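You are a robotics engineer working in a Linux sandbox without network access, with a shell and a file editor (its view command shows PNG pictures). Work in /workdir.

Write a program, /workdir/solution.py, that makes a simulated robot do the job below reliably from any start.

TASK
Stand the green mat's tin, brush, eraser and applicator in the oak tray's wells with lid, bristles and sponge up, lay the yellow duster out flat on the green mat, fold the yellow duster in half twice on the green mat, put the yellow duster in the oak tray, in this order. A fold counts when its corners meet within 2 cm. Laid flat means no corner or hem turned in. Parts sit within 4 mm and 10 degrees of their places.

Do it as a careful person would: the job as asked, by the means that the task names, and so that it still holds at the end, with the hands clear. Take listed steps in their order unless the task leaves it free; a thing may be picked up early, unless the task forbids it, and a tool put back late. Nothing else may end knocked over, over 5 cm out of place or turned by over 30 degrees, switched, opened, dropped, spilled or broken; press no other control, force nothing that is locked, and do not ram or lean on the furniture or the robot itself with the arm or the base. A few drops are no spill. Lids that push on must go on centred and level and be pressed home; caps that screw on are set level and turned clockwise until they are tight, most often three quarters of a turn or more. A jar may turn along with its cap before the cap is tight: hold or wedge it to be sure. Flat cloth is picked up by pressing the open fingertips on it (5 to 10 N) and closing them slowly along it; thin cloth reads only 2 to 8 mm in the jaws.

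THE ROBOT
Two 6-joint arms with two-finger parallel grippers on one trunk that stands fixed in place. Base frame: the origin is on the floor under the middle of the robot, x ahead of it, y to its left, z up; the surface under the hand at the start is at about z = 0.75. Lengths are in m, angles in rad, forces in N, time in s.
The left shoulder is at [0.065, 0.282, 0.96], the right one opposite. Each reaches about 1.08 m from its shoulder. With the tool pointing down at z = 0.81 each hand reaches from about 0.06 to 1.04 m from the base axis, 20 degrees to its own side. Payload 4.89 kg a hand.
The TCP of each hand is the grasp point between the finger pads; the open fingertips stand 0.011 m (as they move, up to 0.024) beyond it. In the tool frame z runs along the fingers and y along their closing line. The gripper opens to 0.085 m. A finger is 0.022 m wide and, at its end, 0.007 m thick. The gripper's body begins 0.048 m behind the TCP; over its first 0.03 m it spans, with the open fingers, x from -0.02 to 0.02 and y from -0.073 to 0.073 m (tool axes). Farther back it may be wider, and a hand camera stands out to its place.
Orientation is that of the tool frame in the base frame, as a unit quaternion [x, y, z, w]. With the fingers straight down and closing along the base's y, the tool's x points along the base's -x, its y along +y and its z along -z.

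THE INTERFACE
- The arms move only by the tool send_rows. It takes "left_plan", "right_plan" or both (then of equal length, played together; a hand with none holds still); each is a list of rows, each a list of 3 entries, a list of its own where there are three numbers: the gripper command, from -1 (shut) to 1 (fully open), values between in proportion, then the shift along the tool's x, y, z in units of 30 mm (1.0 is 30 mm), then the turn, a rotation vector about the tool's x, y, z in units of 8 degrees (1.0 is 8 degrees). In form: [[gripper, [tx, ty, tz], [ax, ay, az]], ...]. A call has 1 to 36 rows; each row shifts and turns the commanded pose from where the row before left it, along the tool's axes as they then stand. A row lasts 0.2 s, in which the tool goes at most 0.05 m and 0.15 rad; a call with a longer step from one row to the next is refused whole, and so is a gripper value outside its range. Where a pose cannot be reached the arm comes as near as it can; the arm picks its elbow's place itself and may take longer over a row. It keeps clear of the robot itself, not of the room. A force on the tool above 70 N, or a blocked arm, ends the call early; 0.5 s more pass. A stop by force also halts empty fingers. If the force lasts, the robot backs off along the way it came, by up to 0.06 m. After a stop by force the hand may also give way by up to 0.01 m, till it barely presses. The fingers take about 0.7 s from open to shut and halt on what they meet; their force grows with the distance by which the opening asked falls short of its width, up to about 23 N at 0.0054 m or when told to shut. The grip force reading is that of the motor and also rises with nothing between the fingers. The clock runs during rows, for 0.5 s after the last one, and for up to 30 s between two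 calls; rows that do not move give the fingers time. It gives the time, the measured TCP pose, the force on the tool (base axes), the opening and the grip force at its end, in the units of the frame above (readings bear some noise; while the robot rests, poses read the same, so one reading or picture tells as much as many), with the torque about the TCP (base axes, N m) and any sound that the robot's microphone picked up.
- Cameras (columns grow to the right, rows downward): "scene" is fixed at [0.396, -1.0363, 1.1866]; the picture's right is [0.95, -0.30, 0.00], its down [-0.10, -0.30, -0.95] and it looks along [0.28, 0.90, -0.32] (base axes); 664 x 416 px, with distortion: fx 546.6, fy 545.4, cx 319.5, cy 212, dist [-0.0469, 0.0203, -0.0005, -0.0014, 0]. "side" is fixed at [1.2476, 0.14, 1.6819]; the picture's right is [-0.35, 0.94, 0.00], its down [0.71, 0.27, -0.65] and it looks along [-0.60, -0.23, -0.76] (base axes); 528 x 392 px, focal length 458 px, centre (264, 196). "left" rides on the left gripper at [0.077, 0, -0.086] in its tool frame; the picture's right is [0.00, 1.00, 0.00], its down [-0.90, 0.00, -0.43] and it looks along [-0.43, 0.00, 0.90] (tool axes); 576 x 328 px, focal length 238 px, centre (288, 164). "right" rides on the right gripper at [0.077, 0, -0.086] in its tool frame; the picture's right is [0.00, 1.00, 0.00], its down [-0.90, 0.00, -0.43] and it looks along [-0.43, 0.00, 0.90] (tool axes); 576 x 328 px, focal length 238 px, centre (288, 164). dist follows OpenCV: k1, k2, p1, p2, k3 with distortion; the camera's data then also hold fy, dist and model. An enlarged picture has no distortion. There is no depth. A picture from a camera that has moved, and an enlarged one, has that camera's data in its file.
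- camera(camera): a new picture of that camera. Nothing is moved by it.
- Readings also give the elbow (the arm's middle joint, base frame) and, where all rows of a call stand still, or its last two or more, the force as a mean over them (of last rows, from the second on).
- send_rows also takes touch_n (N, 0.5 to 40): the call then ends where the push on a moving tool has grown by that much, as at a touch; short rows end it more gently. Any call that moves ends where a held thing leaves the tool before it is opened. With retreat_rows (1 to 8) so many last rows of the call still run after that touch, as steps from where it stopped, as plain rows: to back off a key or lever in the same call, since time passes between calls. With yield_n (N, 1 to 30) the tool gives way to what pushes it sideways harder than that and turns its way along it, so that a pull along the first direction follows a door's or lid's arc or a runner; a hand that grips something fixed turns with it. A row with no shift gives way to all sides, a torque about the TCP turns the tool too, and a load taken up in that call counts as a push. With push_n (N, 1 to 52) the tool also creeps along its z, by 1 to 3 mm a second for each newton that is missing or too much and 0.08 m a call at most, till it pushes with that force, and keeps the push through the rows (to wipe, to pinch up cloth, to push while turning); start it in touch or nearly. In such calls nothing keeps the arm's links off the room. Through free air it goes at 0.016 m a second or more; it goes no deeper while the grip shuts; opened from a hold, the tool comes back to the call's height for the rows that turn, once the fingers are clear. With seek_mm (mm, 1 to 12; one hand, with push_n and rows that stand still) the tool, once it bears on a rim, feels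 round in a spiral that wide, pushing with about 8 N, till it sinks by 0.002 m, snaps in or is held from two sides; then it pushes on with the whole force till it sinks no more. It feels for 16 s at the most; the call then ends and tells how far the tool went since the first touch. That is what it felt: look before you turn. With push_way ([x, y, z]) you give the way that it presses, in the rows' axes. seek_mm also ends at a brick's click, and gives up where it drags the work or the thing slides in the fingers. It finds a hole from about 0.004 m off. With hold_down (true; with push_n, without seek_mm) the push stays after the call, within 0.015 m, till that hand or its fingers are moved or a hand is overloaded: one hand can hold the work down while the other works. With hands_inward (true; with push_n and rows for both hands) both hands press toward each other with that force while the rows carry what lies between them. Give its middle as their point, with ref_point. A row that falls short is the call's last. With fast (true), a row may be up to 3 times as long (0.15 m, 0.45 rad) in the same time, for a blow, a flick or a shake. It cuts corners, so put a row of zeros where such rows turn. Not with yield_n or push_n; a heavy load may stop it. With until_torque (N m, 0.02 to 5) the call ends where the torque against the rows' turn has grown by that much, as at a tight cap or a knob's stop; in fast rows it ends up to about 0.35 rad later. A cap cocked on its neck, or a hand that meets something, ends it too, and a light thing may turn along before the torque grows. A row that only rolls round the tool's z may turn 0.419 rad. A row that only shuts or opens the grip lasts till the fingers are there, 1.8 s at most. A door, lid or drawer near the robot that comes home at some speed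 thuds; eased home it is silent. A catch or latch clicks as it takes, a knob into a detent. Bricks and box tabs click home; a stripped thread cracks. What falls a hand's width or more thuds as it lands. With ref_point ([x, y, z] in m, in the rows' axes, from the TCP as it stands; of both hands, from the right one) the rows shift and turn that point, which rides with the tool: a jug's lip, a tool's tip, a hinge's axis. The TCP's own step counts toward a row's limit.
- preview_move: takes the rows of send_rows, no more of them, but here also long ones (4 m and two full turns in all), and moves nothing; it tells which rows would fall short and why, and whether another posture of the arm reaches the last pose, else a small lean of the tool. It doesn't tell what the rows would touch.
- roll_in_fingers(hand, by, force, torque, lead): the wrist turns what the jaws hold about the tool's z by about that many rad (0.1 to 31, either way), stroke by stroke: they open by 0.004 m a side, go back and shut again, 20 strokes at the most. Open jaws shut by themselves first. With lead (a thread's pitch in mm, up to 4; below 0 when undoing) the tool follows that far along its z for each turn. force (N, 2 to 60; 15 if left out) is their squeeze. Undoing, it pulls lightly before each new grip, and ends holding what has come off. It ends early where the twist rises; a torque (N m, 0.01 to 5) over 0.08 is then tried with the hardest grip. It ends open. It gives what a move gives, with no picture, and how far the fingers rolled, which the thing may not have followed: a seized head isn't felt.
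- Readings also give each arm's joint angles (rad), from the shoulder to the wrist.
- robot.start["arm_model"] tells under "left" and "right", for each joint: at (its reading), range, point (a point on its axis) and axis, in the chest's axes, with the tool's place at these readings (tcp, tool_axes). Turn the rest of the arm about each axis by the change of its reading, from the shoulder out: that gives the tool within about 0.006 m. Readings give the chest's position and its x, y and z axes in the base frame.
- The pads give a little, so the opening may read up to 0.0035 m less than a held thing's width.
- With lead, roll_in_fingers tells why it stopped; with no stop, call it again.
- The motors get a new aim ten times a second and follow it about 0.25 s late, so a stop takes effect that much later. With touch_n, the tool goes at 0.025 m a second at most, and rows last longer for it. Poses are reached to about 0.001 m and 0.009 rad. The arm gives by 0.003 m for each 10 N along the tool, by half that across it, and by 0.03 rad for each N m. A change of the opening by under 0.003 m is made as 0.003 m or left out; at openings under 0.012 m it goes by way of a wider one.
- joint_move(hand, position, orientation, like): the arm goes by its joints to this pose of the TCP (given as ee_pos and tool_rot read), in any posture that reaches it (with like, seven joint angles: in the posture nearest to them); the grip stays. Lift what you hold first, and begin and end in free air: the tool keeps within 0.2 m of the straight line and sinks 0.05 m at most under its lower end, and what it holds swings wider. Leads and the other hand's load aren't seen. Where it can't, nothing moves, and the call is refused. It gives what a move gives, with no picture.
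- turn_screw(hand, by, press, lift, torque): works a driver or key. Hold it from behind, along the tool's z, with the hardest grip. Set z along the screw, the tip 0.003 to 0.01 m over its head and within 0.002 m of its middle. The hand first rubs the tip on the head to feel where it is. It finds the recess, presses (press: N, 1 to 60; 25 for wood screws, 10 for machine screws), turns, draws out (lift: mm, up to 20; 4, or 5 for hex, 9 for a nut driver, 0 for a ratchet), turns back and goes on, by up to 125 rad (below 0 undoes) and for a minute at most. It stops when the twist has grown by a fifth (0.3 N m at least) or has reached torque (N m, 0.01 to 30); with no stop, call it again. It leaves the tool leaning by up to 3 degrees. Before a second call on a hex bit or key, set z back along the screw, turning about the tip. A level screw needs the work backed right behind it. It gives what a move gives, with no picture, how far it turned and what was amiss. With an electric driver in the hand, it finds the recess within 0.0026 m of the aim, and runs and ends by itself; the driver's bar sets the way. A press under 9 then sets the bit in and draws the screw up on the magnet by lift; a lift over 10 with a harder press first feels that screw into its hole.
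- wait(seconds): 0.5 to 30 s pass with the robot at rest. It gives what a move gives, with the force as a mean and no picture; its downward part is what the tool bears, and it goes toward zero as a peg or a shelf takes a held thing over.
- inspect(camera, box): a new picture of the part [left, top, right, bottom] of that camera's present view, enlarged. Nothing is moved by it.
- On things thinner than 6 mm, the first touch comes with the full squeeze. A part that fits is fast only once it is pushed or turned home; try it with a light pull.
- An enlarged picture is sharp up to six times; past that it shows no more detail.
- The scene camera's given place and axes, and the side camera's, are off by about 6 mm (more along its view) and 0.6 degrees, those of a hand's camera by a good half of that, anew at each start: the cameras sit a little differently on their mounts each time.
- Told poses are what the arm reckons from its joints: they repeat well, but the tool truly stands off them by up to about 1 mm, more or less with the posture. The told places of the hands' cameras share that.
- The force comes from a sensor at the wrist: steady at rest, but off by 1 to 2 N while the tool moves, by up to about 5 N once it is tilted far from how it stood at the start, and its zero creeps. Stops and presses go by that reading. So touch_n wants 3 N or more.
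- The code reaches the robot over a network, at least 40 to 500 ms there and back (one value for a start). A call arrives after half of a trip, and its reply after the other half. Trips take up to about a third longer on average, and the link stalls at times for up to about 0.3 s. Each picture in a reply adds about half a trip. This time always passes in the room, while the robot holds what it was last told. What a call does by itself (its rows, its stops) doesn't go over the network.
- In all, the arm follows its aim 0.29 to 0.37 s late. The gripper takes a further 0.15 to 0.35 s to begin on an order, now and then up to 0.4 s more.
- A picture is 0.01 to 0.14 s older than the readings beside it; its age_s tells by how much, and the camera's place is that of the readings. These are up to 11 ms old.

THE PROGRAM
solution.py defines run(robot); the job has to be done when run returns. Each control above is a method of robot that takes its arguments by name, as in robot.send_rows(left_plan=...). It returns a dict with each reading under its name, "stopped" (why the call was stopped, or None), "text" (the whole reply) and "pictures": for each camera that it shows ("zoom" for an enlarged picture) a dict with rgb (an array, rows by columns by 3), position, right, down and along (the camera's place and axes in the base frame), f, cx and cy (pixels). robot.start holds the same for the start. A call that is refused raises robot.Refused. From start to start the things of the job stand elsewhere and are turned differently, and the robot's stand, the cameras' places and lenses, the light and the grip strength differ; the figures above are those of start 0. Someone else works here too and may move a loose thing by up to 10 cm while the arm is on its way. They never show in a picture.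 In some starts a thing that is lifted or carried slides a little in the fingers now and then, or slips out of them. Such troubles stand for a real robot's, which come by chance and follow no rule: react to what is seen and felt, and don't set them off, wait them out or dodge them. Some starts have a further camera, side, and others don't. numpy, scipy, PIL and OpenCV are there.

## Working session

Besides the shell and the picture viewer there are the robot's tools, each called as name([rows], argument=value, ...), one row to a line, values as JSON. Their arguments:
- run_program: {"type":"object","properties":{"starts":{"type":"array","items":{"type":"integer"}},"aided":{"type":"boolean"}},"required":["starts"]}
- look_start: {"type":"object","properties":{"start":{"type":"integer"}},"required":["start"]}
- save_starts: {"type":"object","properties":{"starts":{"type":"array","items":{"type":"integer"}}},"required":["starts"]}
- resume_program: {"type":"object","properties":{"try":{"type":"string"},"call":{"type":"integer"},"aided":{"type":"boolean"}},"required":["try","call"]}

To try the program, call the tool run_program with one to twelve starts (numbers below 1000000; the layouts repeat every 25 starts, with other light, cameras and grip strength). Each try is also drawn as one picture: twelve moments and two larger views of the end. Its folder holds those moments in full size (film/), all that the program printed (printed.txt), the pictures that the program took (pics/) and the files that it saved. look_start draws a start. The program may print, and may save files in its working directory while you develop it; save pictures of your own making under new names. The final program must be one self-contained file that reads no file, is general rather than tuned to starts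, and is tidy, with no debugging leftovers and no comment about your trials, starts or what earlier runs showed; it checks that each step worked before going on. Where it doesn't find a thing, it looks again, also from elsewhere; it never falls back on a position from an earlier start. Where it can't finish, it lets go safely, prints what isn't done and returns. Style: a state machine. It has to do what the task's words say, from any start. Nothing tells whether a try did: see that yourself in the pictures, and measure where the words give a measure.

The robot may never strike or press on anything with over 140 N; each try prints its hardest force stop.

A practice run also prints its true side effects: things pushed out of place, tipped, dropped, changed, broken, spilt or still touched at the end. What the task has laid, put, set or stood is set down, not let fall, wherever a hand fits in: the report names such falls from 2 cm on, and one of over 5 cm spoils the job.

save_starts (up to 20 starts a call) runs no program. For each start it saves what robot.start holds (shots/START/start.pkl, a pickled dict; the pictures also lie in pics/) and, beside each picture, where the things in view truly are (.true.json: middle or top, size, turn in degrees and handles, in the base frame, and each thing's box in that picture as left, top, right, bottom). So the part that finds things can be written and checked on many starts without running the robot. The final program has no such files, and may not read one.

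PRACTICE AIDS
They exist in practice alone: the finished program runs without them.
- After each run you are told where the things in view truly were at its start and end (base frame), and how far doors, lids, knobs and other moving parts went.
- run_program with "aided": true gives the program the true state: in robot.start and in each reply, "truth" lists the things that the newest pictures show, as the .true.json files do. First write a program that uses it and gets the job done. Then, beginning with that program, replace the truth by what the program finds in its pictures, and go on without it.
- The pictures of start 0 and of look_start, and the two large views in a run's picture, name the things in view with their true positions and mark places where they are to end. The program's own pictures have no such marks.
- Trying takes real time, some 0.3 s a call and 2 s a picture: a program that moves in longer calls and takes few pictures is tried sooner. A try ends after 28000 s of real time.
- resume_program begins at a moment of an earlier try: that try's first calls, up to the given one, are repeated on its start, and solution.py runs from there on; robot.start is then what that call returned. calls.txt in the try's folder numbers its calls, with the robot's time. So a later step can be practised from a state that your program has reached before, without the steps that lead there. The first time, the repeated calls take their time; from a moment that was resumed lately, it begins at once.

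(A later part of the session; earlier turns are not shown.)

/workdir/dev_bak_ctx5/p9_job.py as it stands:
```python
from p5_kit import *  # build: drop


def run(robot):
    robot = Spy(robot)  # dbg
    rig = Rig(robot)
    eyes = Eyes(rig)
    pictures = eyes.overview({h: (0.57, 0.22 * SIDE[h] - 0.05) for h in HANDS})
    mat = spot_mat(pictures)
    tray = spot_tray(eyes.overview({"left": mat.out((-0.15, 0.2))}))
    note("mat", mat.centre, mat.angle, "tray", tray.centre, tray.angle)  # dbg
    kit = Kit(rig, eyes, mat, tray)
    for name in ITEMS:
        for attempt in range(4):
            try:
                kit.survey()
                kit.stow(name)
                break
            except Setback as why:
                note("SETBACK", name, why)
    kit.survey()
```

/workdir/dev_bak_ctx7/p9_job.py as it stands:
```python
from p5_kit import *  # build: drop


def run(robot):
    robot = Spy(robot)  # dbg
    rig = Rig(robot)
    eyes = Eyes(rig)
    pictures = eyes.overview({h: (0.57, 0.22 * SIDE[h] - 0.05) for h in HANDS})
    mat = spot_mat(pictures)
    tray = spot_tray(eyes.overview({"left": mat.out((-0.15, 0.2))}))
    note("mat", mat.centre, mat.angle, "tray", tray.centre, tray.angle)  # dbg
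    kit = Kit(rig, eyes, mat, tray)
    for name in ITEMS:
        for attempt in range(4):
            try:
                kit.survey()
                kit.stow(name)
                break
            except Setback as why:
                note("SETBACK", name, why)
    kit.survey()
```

View /tmp/m.png

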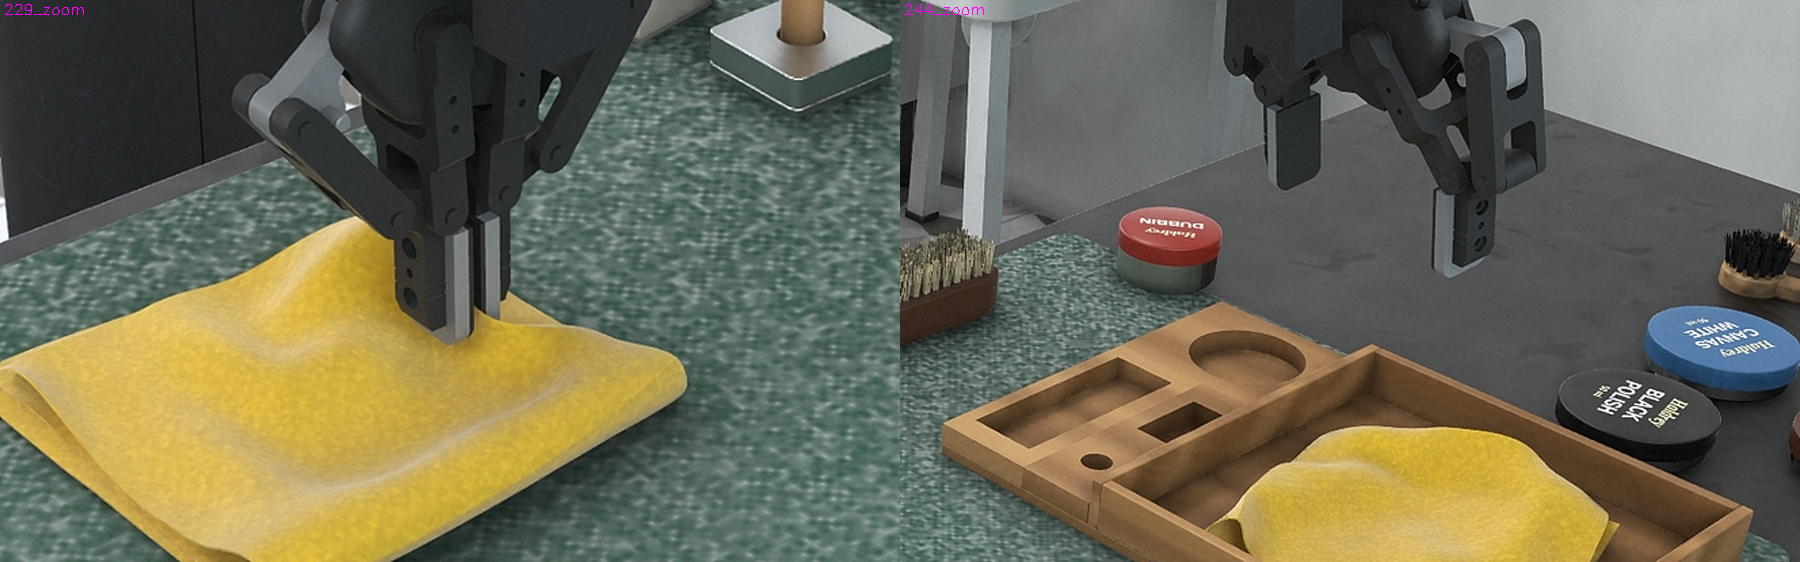

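```bash
cd /workdir/dev; wc -l p*.py; cat p1_motion.py
```

```text
  188 p1_motion.py
  152 p2_vision.py
  187 p3_shapes.py
   94 p4_eyes.py
  246 p5_kit.py
  111 p6_outline.py
  205 p7_cloth.py
  382 p8_duster.py
  163 p9_job.py
    8 pa.py
   30 pb.py
   40 pc.py
    8 pic.py
 1814 total
import contextlib
import math

import cv2
import numpy as np
from scipy import ndimage, optimize
from scipy.spatial.transform import Rotation

# ---------------------------------------------------------------- geometry

HANDS = ("left", "right")
OTHER = {"left": "right", "right": "left"}
SIDE = {"left": 1.0, "right": -1.0}
SHOULDER = {h: np.array([0.06, 0.42 * SIDE[h], 0.96]) for h in HANDS}
WRIST_OFFSET, WRIST_LINK, TOOL_LENGTH = 0.134, 0.100, 0.242
MAX_SPAN = 0.800            # shoulder to wrist, a little short of a straight elbow
MAX_ROLL = 2.95             # of the last joint
OPEN = 0.085
UP = np.array([0.0, 0.0, 1.0])
CAMERA_AT = np.array([0.077, 0.0, -0.086])
CAMERA_AXES = Rotation.from_euler("zy", [math.pi / 2, -0.445]).as_matrix()   # right, down, along
CAMERA_PITCH = 0.445  # build: drop


def unit(v):
    v = np.asarray(v, float)
    return v / max(np.linalg.norm(v), 1e-12)


def capped(v, length):
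    return unit(v) * min(np.linalg.norm(v), length)


def heading(v):
    return math.atan2(v[1], v[0])


def along(angle):
    return np.array([math.cos(angle), math.sin(angle)])


def across(v):
    return np.array([-v[1], v[0]])


def at(xy, z):
    return np.array([xy[0], xy[1], z])


def wrap(angle, period=2 * math.pi):
    return (angle + period / 2) % period - period / 2


def apart(a, b):
    return float(np.linalg.norm(np.asarray(a) - np.asarray(b)))


def turn(rotvec):
    return Rotation.from_rotvec(rotvec).as_matrix()


def tool(yaw=0.0, lean=(0.0, 0.0)):
    """Fingers down, camera behind the heading `yaw`, then the tips leant along `lean` (rad)."""
    return turn([lean[1], -lean[0], 0.0]) @ turn(UP * yaw) @ np.diag([-1.0, 1.0, -1.0])


def fingertip(gap):
    """How far the fingertips stand beyond the TCP at this opening."""
    return float(np.interp(gap, [0, 0.02, 0.04, 0.06, OPEN], [0.0239, 0.0241, 0.0222, 0.0187, 0.011]))


def posture(hand, p, rot):
    """Shoulder-to-wrist span, last joint's angle and distance from the wrist's singularity."""
    w = p - TOOL_LENGTH * rot[:, 2] - SHOULDER[hand]
    swing = heading(w) + SIDE[hand] * math.asin(min(1.0, WRIST_OFFSET / math.hypot(w[0], w[1])))
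    ahead, normal = at(along(swing), 0), at(across(along(swing)), 0)
    link = np.cross(rot[:, 2], normal)
    freedom = np.linalg.norm(link)
    elbow_side = w - WRIST_LINK * link / freedom
    roll = math.atan2(link @ rot[:, 1], -link @ rot[:, 0])
    return math.hypot(elbow_side @ ahead, elbow_side[2]), roll, freedom


def reachable(hand, p, rot):
    span, roll, freedom = posture(hand, p, rot)
    return 0.2 < span <= MAX_SPAN and abs(roll) <= MAX_ROLL and freedom > 0.3


def outward(hand, p):
    return unit((np.asarray(p)[:2] - SHOULDER[hand][:2]))


def reaching(hand, p, yaw, lean=(0.0, 0.0)):
    """The tool's axes for `yaw` and `lean`, leant outward as far as it takes to reach p."""
    for extra in np.arange(0.0, 1.5, 0.02):
        rot = tool(yaw, np.asarray(lean) + extra * outward(hand, p))
        if posture(hand, p, rot)[0] <= MAX_SPAN:
            break
    return rot


def segment(hand, start, goal, step, rows=None):
    """Poses on the straight way between two poses, rolling the way that the last joint allows."""
    (p, rot), (q, end) = start, goal
    axis = np.cross(rot[:, 2], end[:, 2])
    swing = unit(axis) * math.atan2(np.linalg.norm(axis), rot[:, 2] @ end[:, 2])
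    rest = (turn(swing) @ rot).T @ end
    twist = math.atan2(rest[1, 0], rest[0, 0])
    rolled = posture(hand, q, end)[1] - posture(hand, p, rot)[1]
    twist += 2 * math.pi * round((rolled - twist) / (2 * math.pi))
    angle = math.hypot(np.linalg.norm(swing), twist)
    n = rows or max(1, math.ceil(apart(p, q) / step), math.ceil(angle / 0.14))
    return [(p + (q - p) * k / n, turn(swing * k / n) @ rot @ turn(UP * twist * k / n))
            for k in range(1, n + 1)]


# ---------------------------------------------------------------- the robot

class Setback(Exception):
    """A step did not turn out as planned."""


class Rig:
    """Absolute moves and pictures on top of the robot's relative rows."""

    def __init__(self, robot):
        self.robot = robot
        self.reply = robot.start
        self.aim = {h: self.pose(h) for h in HANDS}
        self.asked = {h: min(OPEN, self.gap(h)) for h in HANDS}

    def pose(self, hand):
        return (np.array(self.reply[hand + "_ee_pos"], float),
                Rotation.from_quat(self.reply[hand + "_tool_rot"]).as_matrix())

    def gap(self, hand):
        return float(self.reply[hand + "_finger_gap"])

    def force(self, hand):
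        return np.array(self.reply[hand + "_wrist_force"], float)

    def play(self, paths, gaps=None, **options):
        """Run lists of poses (and openings), one row each; returns why it stopped, or None."""
        count = max(len(path) for path in paths.values())
        for first in range(0, count, 36):
            plans = {}
            for hand, path in paths.items():
                plans[hand + "_plan"] = plan = []
                for k in range(first, min(first + 36, count)):
                    (p, rot), (q, end) = self.aim[hand], path[min(k, len(path) - 1)]
                    if gaps and hand in gaps:
                        self.asked[hand] = gaps[hand][min(k, len(gaps[hand]) - 1)]
                    shift, twist = capped(rot.T @ (q - p), 0.049), capped(Rotation.from_matrix(rot.T @ end).as_rotvec(), 0.149)
                    plan.append([float(np.clip(2 * self.asked[hand] / OPEN - 1, -1, 1)),
                                 (shift / 0.03).tolist(), (twist / math.radians(8)).tolist()])
                    self.aim[hand] = (p + rot @ shift, rot @ turn(twist))
            self.reply = self.robot.send_rows(**plans, **options)
            stopped = self.reply["stopped"]
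            for hand in paths:
                if stopped or "push_n" in options or apart(self.aim[hand][0], self.pose(hand)[0]) > 0.006:
                    self.aim[hand] = self.pose(hand)
            if stopped:
                return stopped
        return None

    def route(self, ways, step=0.045):
        """Rows through each hand's list of poses; the hands pass their poses together."""
        paths = {hand: [] for hand in ways}
        for k in range(max(len(poses) for poses in ways.values())):
            legs = {hand: (paths[hand][-1] if paths[hand] else self.aim[hand], poses[min(k, len(poses) - 1)])
                    for hand, poses in ways.items()}
            rows = max(len(segment(hand, *leg, step)) for hand, leg in legs.items())
            for hand, leg in legs.items():
                paths[hand] += segment(hand, *leg, step, rows)
        return paths

    def go(self, hand, *poses, step=0.045, gap=None, **options):
        return self.play(self.route({hand: poses}, step), None if gap is None else {hand: [gap]}, **options)

    def fingers(self, hands, gaps):
        return self.play({h: [self.aim[h]] * len(gaps) for h in hands}, {h: gaps for h in hands})

    def settle(self, hand, pose):
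        """Brings the hand to a pose and takes out most of what the arm sags by."""
        self.go(hand, pose, pose, pose, pose)
        miss = pose[0] - self.pose(hand)[0]
        if 0.0005 < np.linalg.norm(miss) < 0.006:
            self.go(hand, *[(pose[0] + 0.7 * miss, pose[1])] * 3)
```

```bash
cd /workdir/dev; cat p8_duster.py
```

```text
from p7_cloth import *  # build: drop


# ---------------------------------------------------------------- laying out and folding the duster

# How far along the lay, how high and how far leant the fingertips go, from the laid cloth's middle.
DIAGONAL_LAY = ((0.12, 1.14, 0.0), (0.24, 1.02, 0.0), (0.24, 0.961, 0.0), (0.03, 0.797, 0.0), (0.0, 0.769, 0.0))
HEM_LAY = ((0.188, 1.05, 0.2), (0.188, 1.036, 0.2), (0.135, 1.007, 0.3), (-0.078, 0.800, 0.6), (-0.1215, 0.7746, 0.7))
FOLD_LAY = ((-0.128, 0.926, -0.1), (-0.128, 0.901, -0.1), (-0.080, 0.8765, -0.2), (0.033, 0.789, -0.5), (0.064, 0.7746, -0.7))
# The first fold's held end as it is lifted: how far forward, to the left, up and leant.
FLAG_LIFT = ((0.01, -0.03, 0.08, 0.5), (0.02, -0.07, 0.14, 0.35), (0.02, -0.08, 0.16, 0.25))
# The strip's held end: how far ahead of the end that rests, how high, and how far the right hand leans.
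END_LAY = ((-0.06, 0.31, 0.4), (-0.15, 0.30, 0.4), (-0.15, 0.225, 0.4), (0.06, 0.22, 0.4),
           (0.125, 0.122, 0.4), (0.096, 0.108, 0.5), (0.056, 0.082, 0.6))
END_RETURN = ((0.022, 0.045, 0.7), (0.004, 0.018, 0.7))
SKEW = 0.3                  # of the right hand's clamp from the strip's length
TRAIL = 0.07                # from the fingers that draw the folded duster to the point about which it swings
# How far past the compartment's middle and how high the fingertips draw it.
TRAY_LAY = ((-0.23, 0.779), (-0.135, 0.807), (-0.06, 0.807), (0.0, 0.802), (0.05, 0.785), (0.06, 0.776))


def lay_keys(frame, lay):
    return [(*frame.out((s, 0.0)), z, frame.angle, lean) for s, z, lean in lay]


def nearer_hand(xy):
    return min(HANDS, key=lambda hand: apart(xy, SHOULDER[hand][:2]))


class Duster(Hands):
    """Spreads the duster, folds it twice and takes it to the tray."""

    def __init__(self, rig, eyes, kit):
        super().__init__(rig, eyes, kit)
        self.place = None           # where it was last seen or laid
        self.outline = None
        self.floor = None           # a chart of the mat
        self.room = None            # and how far each of its cells is from what stands there

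    # ---- looking

    def search(self):
        """Looks over the table for the duster, from one place after the other."""
        for spot in self.kit.mat.out([(-0.1, 0.45), (-0.1, -0.05), (-0.05, 0.2), (-0.1, -0.4), (-0.1, 0.7)]):
            pictures = self.eyes.overview({nearer_hand(spot): spot - (0.08, 0.0)})
            blob = spot_duster(pictures, self.kit.tray, spot, 0.5, MAT_Z, 0.004)
            if blob:
                return blob.centre
        raise Setback("the duster was not found")

    def see(self, half, angle=0.0):
        """Looks straight down on the duster, expected within `half` of its last place; gives its outline."""
        blob = None
        for _ in range(4):
            if self.place is None:
                self.place = self.search()
            hand, z = nearer_hand(self.place), max(MAT_Z, min(FLOOR_Z, self.kit.level(self.place))) + 0.002
            yaws = [angle + SIDE[hand] * quarter * math.pi / 2 for quarter in (0, 1, -1)]
            picture = self.eyes.peer(hand, at(self.place, z), 0.03 + 2.3 * half, half, yaws)
            blob = spot_duster([picture], self.kit.tray, self.place, half + 0.08, z)
            self.place = blob.centre if blob else None
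            if blob and blob.whole:
                break
            half = min(0.22, half + 0.04)
        if not blob:
            raise Setback("the duster was not found")
        self.outline = Outline(blob)
        return self.outline

    def square(self, side, angle, slack):
        """The frame, size and corners of the outline if it is a square with about this side, else None."""
        frame, size, corners = self.outline.box(angle)
        note("box", frame.centre, math.degrees(frame.angle), size * 1000, "corners", (np.abs(corners) - size / 2) * 1000, "fill", self.outline.area / size.prod()); truth(self.rig, "box")  # dbg
        if (np.abs(size - side).max() < slack and (size / 2 - np.abs(corners)).max() < 0.004 + slack
                and abs(self.outline.area / size.prod() - 1) < 0.04):
            return frame, size, frame.out(corners)
        return None

    def on_mat(self, points):
        return MAT.beyond(self.kit.mat.into(points)).max() < 0

    # ---- choosing places

    def chart_mat(self):
        """Notes how much room there is on the mat; the tray is given twice the berth of other things."""
        mat = self.kit.mat
        pictures = self.eyes.overview({"left": mat.out((-0.2, 0.12)), "right": mat.out((-0.2, -0.23))})
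        self.floor = chart = Chart(pictures, mat.out((0.0, -0.1)), 0.32, MAT_Z, 0.004)
        free = cv2.morphologyEx(np.uint8(chart.green | chart.yellow | ~chart.seen), cv2.MORPH_CLOSE, chart.disc(0.008))
        taken = (free == 0) & (MAT.beyond(mat.into(chart.xy)) < -0.012)
        self.room = np.minimum(ndimage.distance_transform_edt(~taken) * chart.cell, TRAY.beyond(self.kit.tray.into(chart.xy)) / 2)

    def leftmost(self, size, x, angle, margin):
        """The frame farthest to the left on the mat, at this x and angle, that has room for a rectangle, or None."""
        mat, rim = self.kit.mat, Shape(size, MAT_Z, blunt=0.0).edge[::3, :2]
        inside = np.vstack([rim * share for share in (1.0, 0.75, 0.5, 0.25)])
        for y in np.arange(0.1, -0.25, -0.005):
            frame = Frame(mat.out((x, y)), mat.angle + angle)
            points = frame.out(inside)
            local = mat.into(points)
            if local[:, 1].min() > 0.02 - MAT.size[1] / 2 and self.floor.value(self.room, points[local[:, 0] > -0.27]).min() > margin:
                return frame
        return None

    def best_place(self, frames, cost=lambda frame: 0.0):
        frames = [frame for frame in frames if frame]
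        if not frames:
            raise Setback("there is no room for the duster on the mat")
        return min(frames, key=cost)

    def flat_place(self, next_pinch, overhang):
        """Where both hands can lay the duster flat, and then pinch it `next_pinch` beyond its middle."""
        mat, pair = self.kit.mat, Pair(HEM / 2 - INSET, {hand: -math.pi / 2 for hand in HANDS})

        def cost(frame):
            strain = max(strain for key in lay_keys(frame, HEM_LAY)[1::3] for _, strain in pair.poses(*key).values())
            lean = max(pinch_pose(hand, frame.out((next_pinch, SIDE[hand] * pair.half)), frame.angle + math.pi / 2, MAT_Z, 0.04)[1]
                       for hand in HANDS)
            cramped = max(0.0, 0.55 - frame.out((HEM_LAY[-1][0], pair.half))[0])
            return (3 * strain ** 6 + lean + 20 * cramped + 0.3 * abs(frame.angle - mat.angle)
                    + 1.5 * abs(mat.into(frame.centre)[0] + 0.045))

        return self.best_place([self.leftmost((HEM, HEM), x + HEM / 2 * along(angle).sum() + 0.028 - MAT.size[0] / 2, angle, 0.025)
                                for angle in np.radians(np.arange(0, 41, 5)) for x in np.arange(-overhang, 0.05, 0.02)], cost)

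    # ---- spreading

    def free_to_pinch(self, xy):
        local = self.kit.tray.into(xy)
        return TRAY.beyond(local) > 0.035 or np.abs(local - COMPARTMENT).max() < 0.055

    def pick_up(self, by_tip):
        """Pinches the duster by its sharpest tip, or else well inside its outline; gives the hand."""
        outline = self.see(0.17)
        tips = [tip for tip in outline.corners(0.012, 2.0).values() if self.free_to_pinch(tip.point)
                and self.kit.mat.into(tip.point)[0] > -MAT.size[0] / 2 - 0.02
                and apart(tip.point, SHOULDER[nearer_hand(tip.point)][:2]) < 0.95]
        if by_tip and tips:
            tip = min(tips, key=lambda corner: corner.angle)
            tries, yaw = [(tip.point + tip.inward * inside, gap) for _, inside, gap in PINCHES[:2]], heading(tip.inward)
        else:
            chart, depth = outline.blob.chart, ndimage.distance_transform_edt(outline.blob.mask)
            inner = chart.xy[::5, ::5][depth[::5, ::5] > min(30, 0.7 * depth.max())]
            tries, yaw = [(min(inner, key=lambda xy: xy[0] + (not self.free_to_pinch(xy))), 0.05)], 0.0
        place = tries[0][0]
        hand = "left" if apart(place, SHOULDER["left"][:2]) < 0.88 else nearer_hand(place)
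        note("pick", hand, place, yaw); truth(self.rig, "heap")  # dbg
        self.pinch({hand: tries}, {hand: yaw + math.pi * (abs(wrap(yaw - heading(outward(hand, place)))) > 2.6)})
        return hand

    def lay_diagonal(self, holder):
        """Gets two opposite corners into the hands and lays the duster down as a triangle."""
        mat = self.kit.mat
        angle, twists = mat.angle + 0.38, {hand: -SIDE[hand] * math.pi / 2 for hand in HANDS}
        frame = Frame(mat.out((-0.185, 0.035)) - 0.19 * across(along(angle)), angle)
        keys = lay_keys(frame, DIAGONAL_LAY)
        for _ in range(4):
            length = self.take_lowest(holder, mat.out((np.clip(0.76 - mat.centre[0], -0.11, 0.1), 0.04)))
            note("length", length)  # dbg
            self.shift([OTHER[holder]], 0.04 * UP)
            self.move({hand: [pose] for hand, (pose, _) in Pair(max(0.1, length / 2 - 0.02), twists).poses(*keys[0]).items()})
            self.holding(*HANDS)
            if length > 0.335:
                break
            self.rig.fingers([holder], [0.04])
            holder = OTHER[holder]
            self.eyes.travel({holder: self.rig.aim[holder]})
        else:
            raise Setback("no two opposite corners of the duster could be taken")
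        pair = Pair(length / 2 - 0.02, twists)
        self.stretch(pair, min(0.19, length / 2 + 0.007), keys[0], 0.005)
        truth(self.rig, "stretched")  # dbg
        self.sweep(pair, keys, 0.015)
        self.place = frame.out((0.08, 0.0))
        self.rig.fingers(HANDS, [0.025])
        self.move({h: [(self.rig.aim[h][0] + at(SIDE[h] * 0.03 * frame.axes[1], rise), self.rig.aim[h][1]) for rise in (0.01, 0.06)]
                   for h in HANDS}, 0.015)

    def twists(self, grips, angle, frame):
        """Each hand's yaw from the held hem's heading: one that its wrist allows throughout, camera on the high side."""
        def demerit(hand, twist):
            pose, lean = pinch_pose(hand, grips[hand], angle + twist, MAT_Z, 0.04)
            pair = Pair(HEM / 2 - INSET, {h: twist for h in HANDS})
            rolls = [posture(hand, *pose)[1]] + [posture(hand, *pair.poses(*key)[hand][0])[1] for key in lay_keys(frame, HEM_LAY)]
            return 10 * (max(np.abs(np.unwrap(rolls))) > MAX_ROLL) - pose[1][2, 0] + 0.02 * max(np.abs(rolls))
        return {hand: min((-math.pi / 2, math.pi / 2), key=lambda twist: demerit(hand, twist)) for hand in HANDS}

    def lift_and_lay(self, twists, drift, slack, frame, lay):
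        """Lifts the cloth that both hands have pinched, takes up the slack between them and lays it down in a frame."""
        left, right = (self.tips(hand)[:2] for hand in HANDS)
        pair, middle, keys = Pair(apart(left, right) / 2 + 0.001, twists), (left + right) / 2, lay_keys(frame, lay)
        angle, top = frame.angle + wrap(heading(-across(left - right)) - frame.angle), keys[0][2] + 0.015
        self.sweep(pair, [(*middle, MAT_Z + 0.04, angle, 0.0), (*(middle + drift), MAT_Z + 0.6 * (top - MAT_Z), angle, 0.0),
                          (*(middle + drift), top, angle, 0.0), (*keys[0][:2], top, *keys[0][3:]), keys[0]], 0.025)
        if slack > 0.004:
            self.stretch(pair, pair.half + slack / 2, keys[0], 0.0015)
        self.rig.robot.wait(seconds=1)
        truth(self.rig, "hang")  # dbg
        self.sweep(pair, keys, 0.015)
        self.place = frame.centre

    def best_hem(self):
        """The best hem that both hands can pinch, or None."""
        options = []
        for hem in self.outline.hems():
            grips = [hem.spot(hand, *PINCHES[0][:2]) for hand in HANDS]
            lean = max(pinch_pose(hand, xy, hem.angle + math.pi / 2, MAT_Z, 0.04)[1] for hand, xy in zip(HANDS, grips))
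            note("hem", hem.flaw, hem.length, lean, *grips, hem.inward)  # dbg
            if lean < 0.6 and all(self.free_to_pinch(xy) and self.kit.mat.into(xy)[0] > -0.24 for xy in grips):
                options.append((hem.flaw + 0.02 * lean + 0.012 * hem.inward[0], hem))
        return min(options, key=lambda option: option[0])[1] if options else None

    def lay_by_hem(self, hem):
        """Lays the duster out by a hem: flat on the mat by a clean far one, else so that the far one is in reach next."""
        clean = hem.flaw < 0.025 and hem.inward @ along(hem.angle) < 0 and self.outline.area > 0.7 * HEM ** 2
        frame = self.flat_place(0.0, 0.0) if clean else self.flat_place(HEM / 2 - 0.02, 0.1)
        note("lay", clean, self.kit.mat.into(frame.centre), math.degrees(frame.angle), hem.length)  # dbg
        tries = {hand: [(hem.spot(hand, aside, inside), gap) for aside, inside, gap in PINCHES[not clean and corner.angle > 1.2:]]
                 for hand, corner in hem.corners.items()}
        angle = frame.angle + wrap(hem.angle - frame.angle)
        twists = self.twists({hand: tries[hand][0][0] for hand in HANDS}, angle, frame)
        self.pinch(tries, {hand: angle + twists[hand] for hand in HANDS})
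        self.lift_and_lay(twists, hem.inward * 0.09, min(0.03, HEM - hem.length), frame, HEM_LAY)
        self.slide_out({hand: frame.axes[0] for hand in HANDS})
        return frame.angle

    def smooth(self, corner, inward):
        """Lays a curled corner down with a slanting stroke outward."""
        hand = nearer_hand(corner)
        ahead = heading(outward(hand, corner))
        self.stroke(hand, ahead + wrap(heading(inward) - ahead, math.pi),
                    [at(corner + inside * inward, height) for inside, height in ((0.04, 0.028), (0.02, 0.009), (0.01, 0.004))])

    # ---- folding

    def fold_across(self, corners):
        """Lifts the flat duster by the middles of its side hems, so that it hangs in two halves, and lays it down.

        The strip then runs away from the robot, and the left hand keeps hold of its near end; gives its heading.
        """
        right, left = corners[:2].mean(0), corners[2:].mean(0)
        inset = 0.012 * unit(left - right)
        x = max(-0.04, 0.73 - self.kit.mat.centre[0])
        strip = self.best_place(self.leftmost((HEM, HEM / 2), x, angle, 0.04) for angle in (-0.2, 0.0, -0.4))
        note("strip", self.kit.mat.into(strip.centre), strip.angle)  # dbg
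        self.pinch({"right": [(right + inset, 0.04)], "left": [(left - inset, 0.04)]}, dict.fromkeys(HANDS, heading(-inset)))
        self.lift_and_lay(dict.fromkeys(HANDS, -math.pi / 2), 0.0, 0.0, Frame(strip.centre, strip.angle + math.pi / 2), FOLD_LAY)
        self.slide_out({"right": -strip.axes[1]})
        truth(self.rig, "strip")  # dbg
        return strip.angle

    def take_double_corner(self, angle):
        """Lifts the first fold's held end until the two corners beside it hang free, and clamps these."""
        rig, held = self.rig, Frame(self.tips("left")[:2], angle)
        lift = [leant("left", at(held.out((x, y)), MAT_Z + z), angle, -lean * held.axes[1])[0] for x, y, z, lean in FLAG_LIFT]
        clamp = at(held.out(np.add(FLAG_LIFT[-1][:2], (-0.024, 0.005))), MAT_Z + FLAG_LIFT[-1][2] - 0.11)
        before, rot = self.reach_under(clamp, angle, 0.08, 0.5)
        aside = at(-0.12 * held.axes[1], 0.12)
        rig.play(rig.route({"right": [(rig.aim["right"][0] + aside, rig.aim["right"][1]), (before + aside, rot),
                                      (before + 0.06 * UP, rot), (before, rot)]}), {"right": [OPEN]})
        self.move({"left": lift + lift[-1:] * 3}, 0.015)
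        note("flag", self.tips("left"), clamp); self.eyes.look("right"); truth(rig, "flag")  # dbg
        self.move({"right": [self.reach_under(clamp, angle, 0.0, 0.5)] * 2}, 0.02)
        rig.fingers(["right"], [0.0])
        note("clamp", self.tips("right"), rig.gap("right")); self.eyes.look("right"); truth(rig, "clamp")  # dbg
        self.holding(*HANDS)

    def carry_end(self, end, width, keys):
        """Moves the strip's held end through keys, which count from the frame of the end that rests."""
        ways = {hand: [] for hand in HANDS}
        for forward, height, lean in keys:
            left = at(end.out((forward + 0.012, min(0.132 - width / 2, width / 2 - 0.012))), MAT_Z + height)
            right = at(end.out((forward + 0.026, 0.009 - width / 2)), MAT_Z + height)
            ways["left"].append(leant("left", left, end.angle, -0.7 * end.axes[1])[0])
            ways["right"].append(leant("right", right, end.angle + math.pi / 2 - SKEW, lean * along(end.angle - SKEW))[0])
        self.move(ways, 0.015)
        self.holding(*HANDS)

    def resting_end(self, end):
        """The frame and the width of the strip's end that lies on the mat, near the frame `end`."""
        z = MAT_Z + 0.003
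        blob = spot_duster([self.eyes.look("left", at(end.centre, z), 0.11)], self.kit.tray, end.centre, 0.16, z)
        corners = [corner.point for corner in Outline(blob).corners(0.02, 2.2).values()] if blob else []
        expected = end.out([(0.0, -HEM / 4), (0.0, HEM / 4)])
        right, left = (min([*corners, end.centre], key=lambda corner: apart(corner, place)) for place in expected)
        note("resting", right, left, end.into(right) * 1000, end.into(left) * 1000, apart(right, left))  # dbg
        if max(apart(right, expected[0]), apart(left, expected[1])) > 0.045 or abs(apart(right, left) - HEM / 2) > 0.02:
            raise Setback("the strip's end did not come to lie straight")
        return Frame((right + left) / 2, heading(-across(left - right))), apart(right, left)

    def fold_along(self):
        """Lifts the strip, combs its free end over the table's edge, lays half of it down and brings the held end back."""
        spot = self.best_place([self.leftmost((HEM / 2 + 0.04, HEM / 2), -0.1, 0.0, 0.045)])
        end = Frame(spot.out((-HEM / 4, 0.0)), spot.angle)
        self.carry_end(end, HEM / 2, END_LAY[:2])
        self.rig.robot.wait(seconds=1)
        truth(self.rig, "hang")  # dbg
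        self.carry_end(end, HEM / 2, END_LAY[2:])
        self.place = spot.centre
        truth(self.rig, "hover")  # dbg
        end, width = self.resting_end(end)
        self.carry_end(end, width, END_RETURN)
        note("down", self.tips("left"), self.tips("right")); truth(self.rig, "down")  # dbg
        self.slide_out({"left": -end.axes[1], "right": along(end.angle - SKEW)})
        self.place = end.out((HEM / 4, 0.0))
        self.draw_taut(end.out((0.0, -width / 2)), end.angle)

    def draw_taut(self, corner, angle):
        """Draws the second fold's slack out of the top layer until it shows beyond the corner that rests under it."""
        for strokes in range(5):
            self.see(0.11, angle)
            stack, size, _ = self.outline.box(angle)
            beyond = -(Frame(corner, stack.angle).into(self.outline.line) @ (1, 0))[
                np.linalg.norm(self.outline.line - corner, axis=1) < 0.035].min(initial=1.0)
            note("taut", strokes, beyond * 1000, size * 1000); truth(self.rig, "taut")  # dbg
            if beyond > 0.004:
                return
            if strokes < 4:
                place = stack.out((0.033, 0.022) - size / 2)
                self.stroke("right", stack.angle - math.pi / 2, [at(place + 0.01 * stack.axes[0], 0.035), at(place, 0.005)],
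                            -0.007 * stack.axes[0])
        raise Setback("the second fold's corners do not meet")

    # ---- putting away

    def sled_way(self, stack, size, aside):
        """The places and headings by which the stack's fold, held `aside` from its middle, is drawn into the tray."""
        lane = Frame(self.kit.tray.out(COMPARTMENT), self.kit.tray.angle + math.pi / 2)
        start = stack.out((size[0] / 2 - BITE - TRAIL, 0.0))
        ahead = lane.into(start)[1] / -(stack.axes[0] @ lane.axes[1])
        bend, straight = start + ahead * stack.axes[0], lane.out((-0.195, 0.0))
        ease = bend - min(ahead, 1.3 * apart(bend, straight)) * stack.axes[0]
        trail = [(start, stack.axes[0])]
        trail += [((1 - t) ** 2 * ease + 2 * t * (1 - t) * bend + t * t * straight, unit((1 - t) * (bend - ease) + t * (straight - bend)))
                  for t in np.linspace(0, 1, 9)]
        trail += [(lane.out((s - TRAIL, 0.0)), lane.axes[0]) for s, _ in TRAY_LAY[2:]]
        tips = [xy + TRAIL * way + aside * across(way) for xy, way in trail]
        return [(at(tip, np.interp(lane.into(tip)[0], *zip(*TRAY_LAY))), heading(way)) for tip, (_, way) in zip(tips, trail)]

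    def put_away(self, stack, size):
        """Pinches the stack by its second fold and draws it into the tray, low enough that it never hangs."""
        def towing(hand, twist, aside):
            return zip(*[squarely(hand, tip, angle + twist) for tip, angle in self.sled_way(stack, size, aside)])

        def demerit(hand, twist):
            poses, strains = towing(hand, twist, 0.0)
            rolls = np.unwrap([posture(hand, *pose)[1] for pose in poses])
            camera = min((p + rot @ CAMERA_AT)[2] for p, rot in poses[-4:])
            return (10 * (np.abs(rolls).max() > MAX_ROLL) + max(strains) + 10 * max(0.0, 0.865 - camera)
                    + pinch_pose(hand, fold, stack.angle + twist, MAT_Z, 0.04)[1] / 2)

        fold = stack.out((size[0] / 2, 0.0))
        hand, twist = min(((hand, twist) for hand in HANDS for twist in (-math.pi / 2, math.pi / 2)), key=lambda way: demerit(*way))
        self.pinch_fold(hand, fold, -stack.axes[0], stack.angle + twist)
        poses, _ = towing(hand, twist, stack.into(self.tips(hand)[:2])[1])
        note("sled", hand, twist, demerit(hand, twist), stack.into(self.tips(hand)[:2]))  # dbg
        truth(self.rig, "pinched")  # dbg
        self.place = None
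        self.move({hand: poses}, 0.012)
        truth(self.rig, "in")  # dbg
        self.holding(hand)
        self.rig.fingers([hand], [0.02])
        self.shift([hand], *[at(0.005 * self.kit.tray.axes[1], rise) for rise in (0.03, 0.08)])
        self.place = self.kit.tray.out(COMPARTMENT)

    def let_go(self):
        """Sets down on the mat whatever the hands hold of the duster, and opens them."""
        rig, mat = self.rig, self.kit.mat
        holders = sorted(filter(self.holds, HANDS), key=lambda hand: -self.tips(hand)[2])
        if holders and self.tips(holders[0])[2] > MAT_Z + 0.07:
            hand = holders[0]
            rig.fingers([OTHER[hand]], [0.04])
            self.eyes.travel({hand: rig.aim[hand]})
            yaw, top = heading(outward(hand, mat.centre)), at(self.tips(hand), max(1.18, self.tips(hand)[2]))
            way = [top] + [at(mat.out(xy), z) for xy, z in (((-0.02, -0.08), 1.18), ((-0.02, -0.08), 1.05), ((-0.17, -0.03), MAT_Z + 0.02))]
            rig.go(hand, *[leant(hand, tip, yaw, np.zeros(2))[0] for tip in way], step=0.025)
            self.place = mat.out((-0.07, -0.06))
        elif holders:
            rig.play(rig.route({h: [(rig.aim[h][0] - max(0.0, self.tips(h)[2] - MAT_Z - 0.015) * UP, rig.aim[h][1])] for h in holders},
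                               0.01), touch_n=5)
        rig.fingers(HANDS, [0.04])
        rig.play(rig.route({hand: [(rig.aim[hand][0] + 0.06 * UP, rig.aim[hand][1])] for hand in HANDS}, 0.02))
```

```bash
cd /workdir/dev; cat p9_job.py
```

```text
from p8_duster import *  # build: drop


# ---------------------------------------------------------------- the job

class Job:
    """The job as a state machine: each state does one step, checks it, and gives the state that comes next."""

    def __init__(self, robot):
        self.rig = Rig(robot)
        self.eyes = Eyes(self.rig)
        self.kit = self.duster = None
        self.visits = {}
        self.shape = None           # the duster's frame, size and corners, when it lies square
        self.heading = 0.0          # of the duster's edges, as last laid
        self.lays = 0               # since it last hung by a corner
        self.undone = ["the kit is not in its wells", "the duster is not laid flat",
                       "the duster is not folded twice", "the duster is not in the tray"]
        self.reached = 0
        # For each state: how often it may be tried, and the state that follows a setback in it.
        self.rules = {
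            self.survey: (6, self.survey),
            self.stow: (20, self.stow),
            self.check_kit: (6, self.check_kit),
            self.prepare: (4, self.prepare),
            self.spread: (9, self.spread),
            self.lay_out: (24, self.lay_out),
            self.smooth: (10, self.lay_out),
            self.fold: (5, self.lay_out),
            self.put_away: (6, self.find_stack),
            self.find_stack: (6, self.spread),
            self.check_tray: (8, self.spread),
            self.finish: (3, self.finish),
        }

    def run(self):
        state = self.survey
        while state:
            limit, fallback = self.rules[state]
            self.visits[state] = self.visits.get(state, 0) + 1
            if self.visits[state] > limit:
                break
            note("STATE", state.__name__)  # dbg
            if self.rig.robot.time > 950: break  # dbg
            try:
                state = state()
            except (Setback, self.rig.robot.Refused) as why:
                print(f"{state.__name__}: {why}")
                note("SETBACK", why); self.duster and truth(self.rig, "setback")  # dbg
                self.free_hands()
                state = fallback
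        with contextlib.suppress(Setback, self.rig.robot.Refused):
            self.eyes.rest()
        for part in self.undone[self.reached:]:
            print("Not done:", part)

    def free_hands(self):
        with contextlib.suppress(Setback, self.rig.robot.Refused):
            if self.duster:
                self.duster.let_go()

    def survey(self):
        """Finds the mat and the tray, each time from other places."""
        shift = np.array([(0.0, 0.0), (0.06, -0.1), (0.06, 0.1)][(self.visits[self.survey] - 1) % 3])
        mat = spot_mat(self.eyes.overview({hand: shift + (0.57, 0.22 * SIDE[hand] - 0.05) for hand in HANDS}))
        tray = mat and spot_tray(self.eyes.overview({"left": mat.out(shift + (-0.15, 0.2))}))
        if not tray:
            raise Setback("the mat and the tray were not both found")
        note("mat", mat.centre, mat.angle, "tray", tray.centre, tray.angle)  # dbg
        self.kit = Kit(self.rig, self.eyes, mat, tray)
        return self.stow

    def stow(self):
        name = next(name for name in ITEMS if name not in self.kit.stowed)
        self.kit.survey()
        self.kit.stow(name)
        return self.stow if len(self.kit.stowed) < len(ITEMS) else self.check_kit

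    def check_kit(self):
        self.reached = 1
        return self.prepare

    def prepare(self):
        """Gets both cameras and the chart of the mat ready for the duster."""
        for hand in HANDS:
            self.kit.calibrate(hand)
        self.duster = Duster(self.rig, self.eyes, self.kit)
        self.duster.chart_mat()
        import pickle; pickle.dump((self.eyes.error, self.eyes.balance, {h: self.rig.robot.start["pictures"][h] for h in HANDS}, (self.kit.mat.centre, self.kit.mat.angle), (self.kit.tray.centre, self.kit.tray.angle), self.duster.floor.rgb, self.duster.room), open("state.pkl", "wb"))  # dbg
        return self.spread

    def spread(self):
        """Opens the duster out in the air and lays it down as a triangle."""
        self.reached, self.lays, self.heading = 1, 0, self.kit.mat.angle
        self.duster.lay_diagonal(self.duster.pick_up(by_tip=self.visits[self.spread] % 3 > 0))
        return self.lay_out

    def lay_out(self):
        """Lays the duster out by a hem, unless it lies flat on the mat already."""
        duster, self.reached = self.duster, 1
        duster.see(0.2, self.heading)
        self.shape = duster.square(HEM, self.kit.mat.angle + 0.3, 0.016)
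        if self.shape and duster.on_mat(self.shape[2]) and self.lays:
            return self.smooth
        return self.lay_again()

    def lay_again(self):
        hem = self.duster.best_hem()
        if hem is None or self.lays >= 5:
            return self.spread
        self.lays += 1
        self.heading = self.duster.lay_by_hem(hem)
        return self.lay_out

    def smooth(self):
        """Presses the corners down and checks that no corner or hem is turned in."""
        duster, (frame, _, corners) = self.duster, self.shape
        for corner in corners:
            duster.smooth(corner, unit(frame.centre - corner))
        duster.see(0.18, frame.angle)
        self.shape = duster.square(HEM, frame.angle, 0.009)
        if not self.shape or not duster.on_mat(self.shape[2]):
            return self.lay_again()
        self.reached = 2
        return self.fold

    def fold(self):
        duster, self.lays = self.duster, 0
        duster.take_double_corner(duster.fold_across(self.shape[2]))
        duster.fold_along()
        return self.find_stack

    def find_stack(self):
        """Checks that the duster lies folded on the mat."""
        duster = self.duster
        duster.see(0.1, self.kit.mat.angle)
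        self.shape = duster.square(HEM / 2, self.kit.mat.angle, 0.016)
        if not self.shape or not duster.on_mat(self.shape[2]):
            return self.spread
        self.reached = 3
        return self.put_away

    def put_away(self):
        self.kit.refit_tray("left")
        self.duster.put_away(*self.shape[:2])
        return self.check_tray

    def check_tray(self):
        duster = self.duster
        duster.see(0.11, self.kit.tray.angle)
        self.shape = duster.square(HEM / 2, self.kit.tray.angle, 0.018)
        if not self.shape:
            return self.spread
        return self.finish

    def finish(self):
        self.reached = 4
        return None


def run(robot):
    robot = Spy(robot)  # dbg
    Job(robot).run()
```

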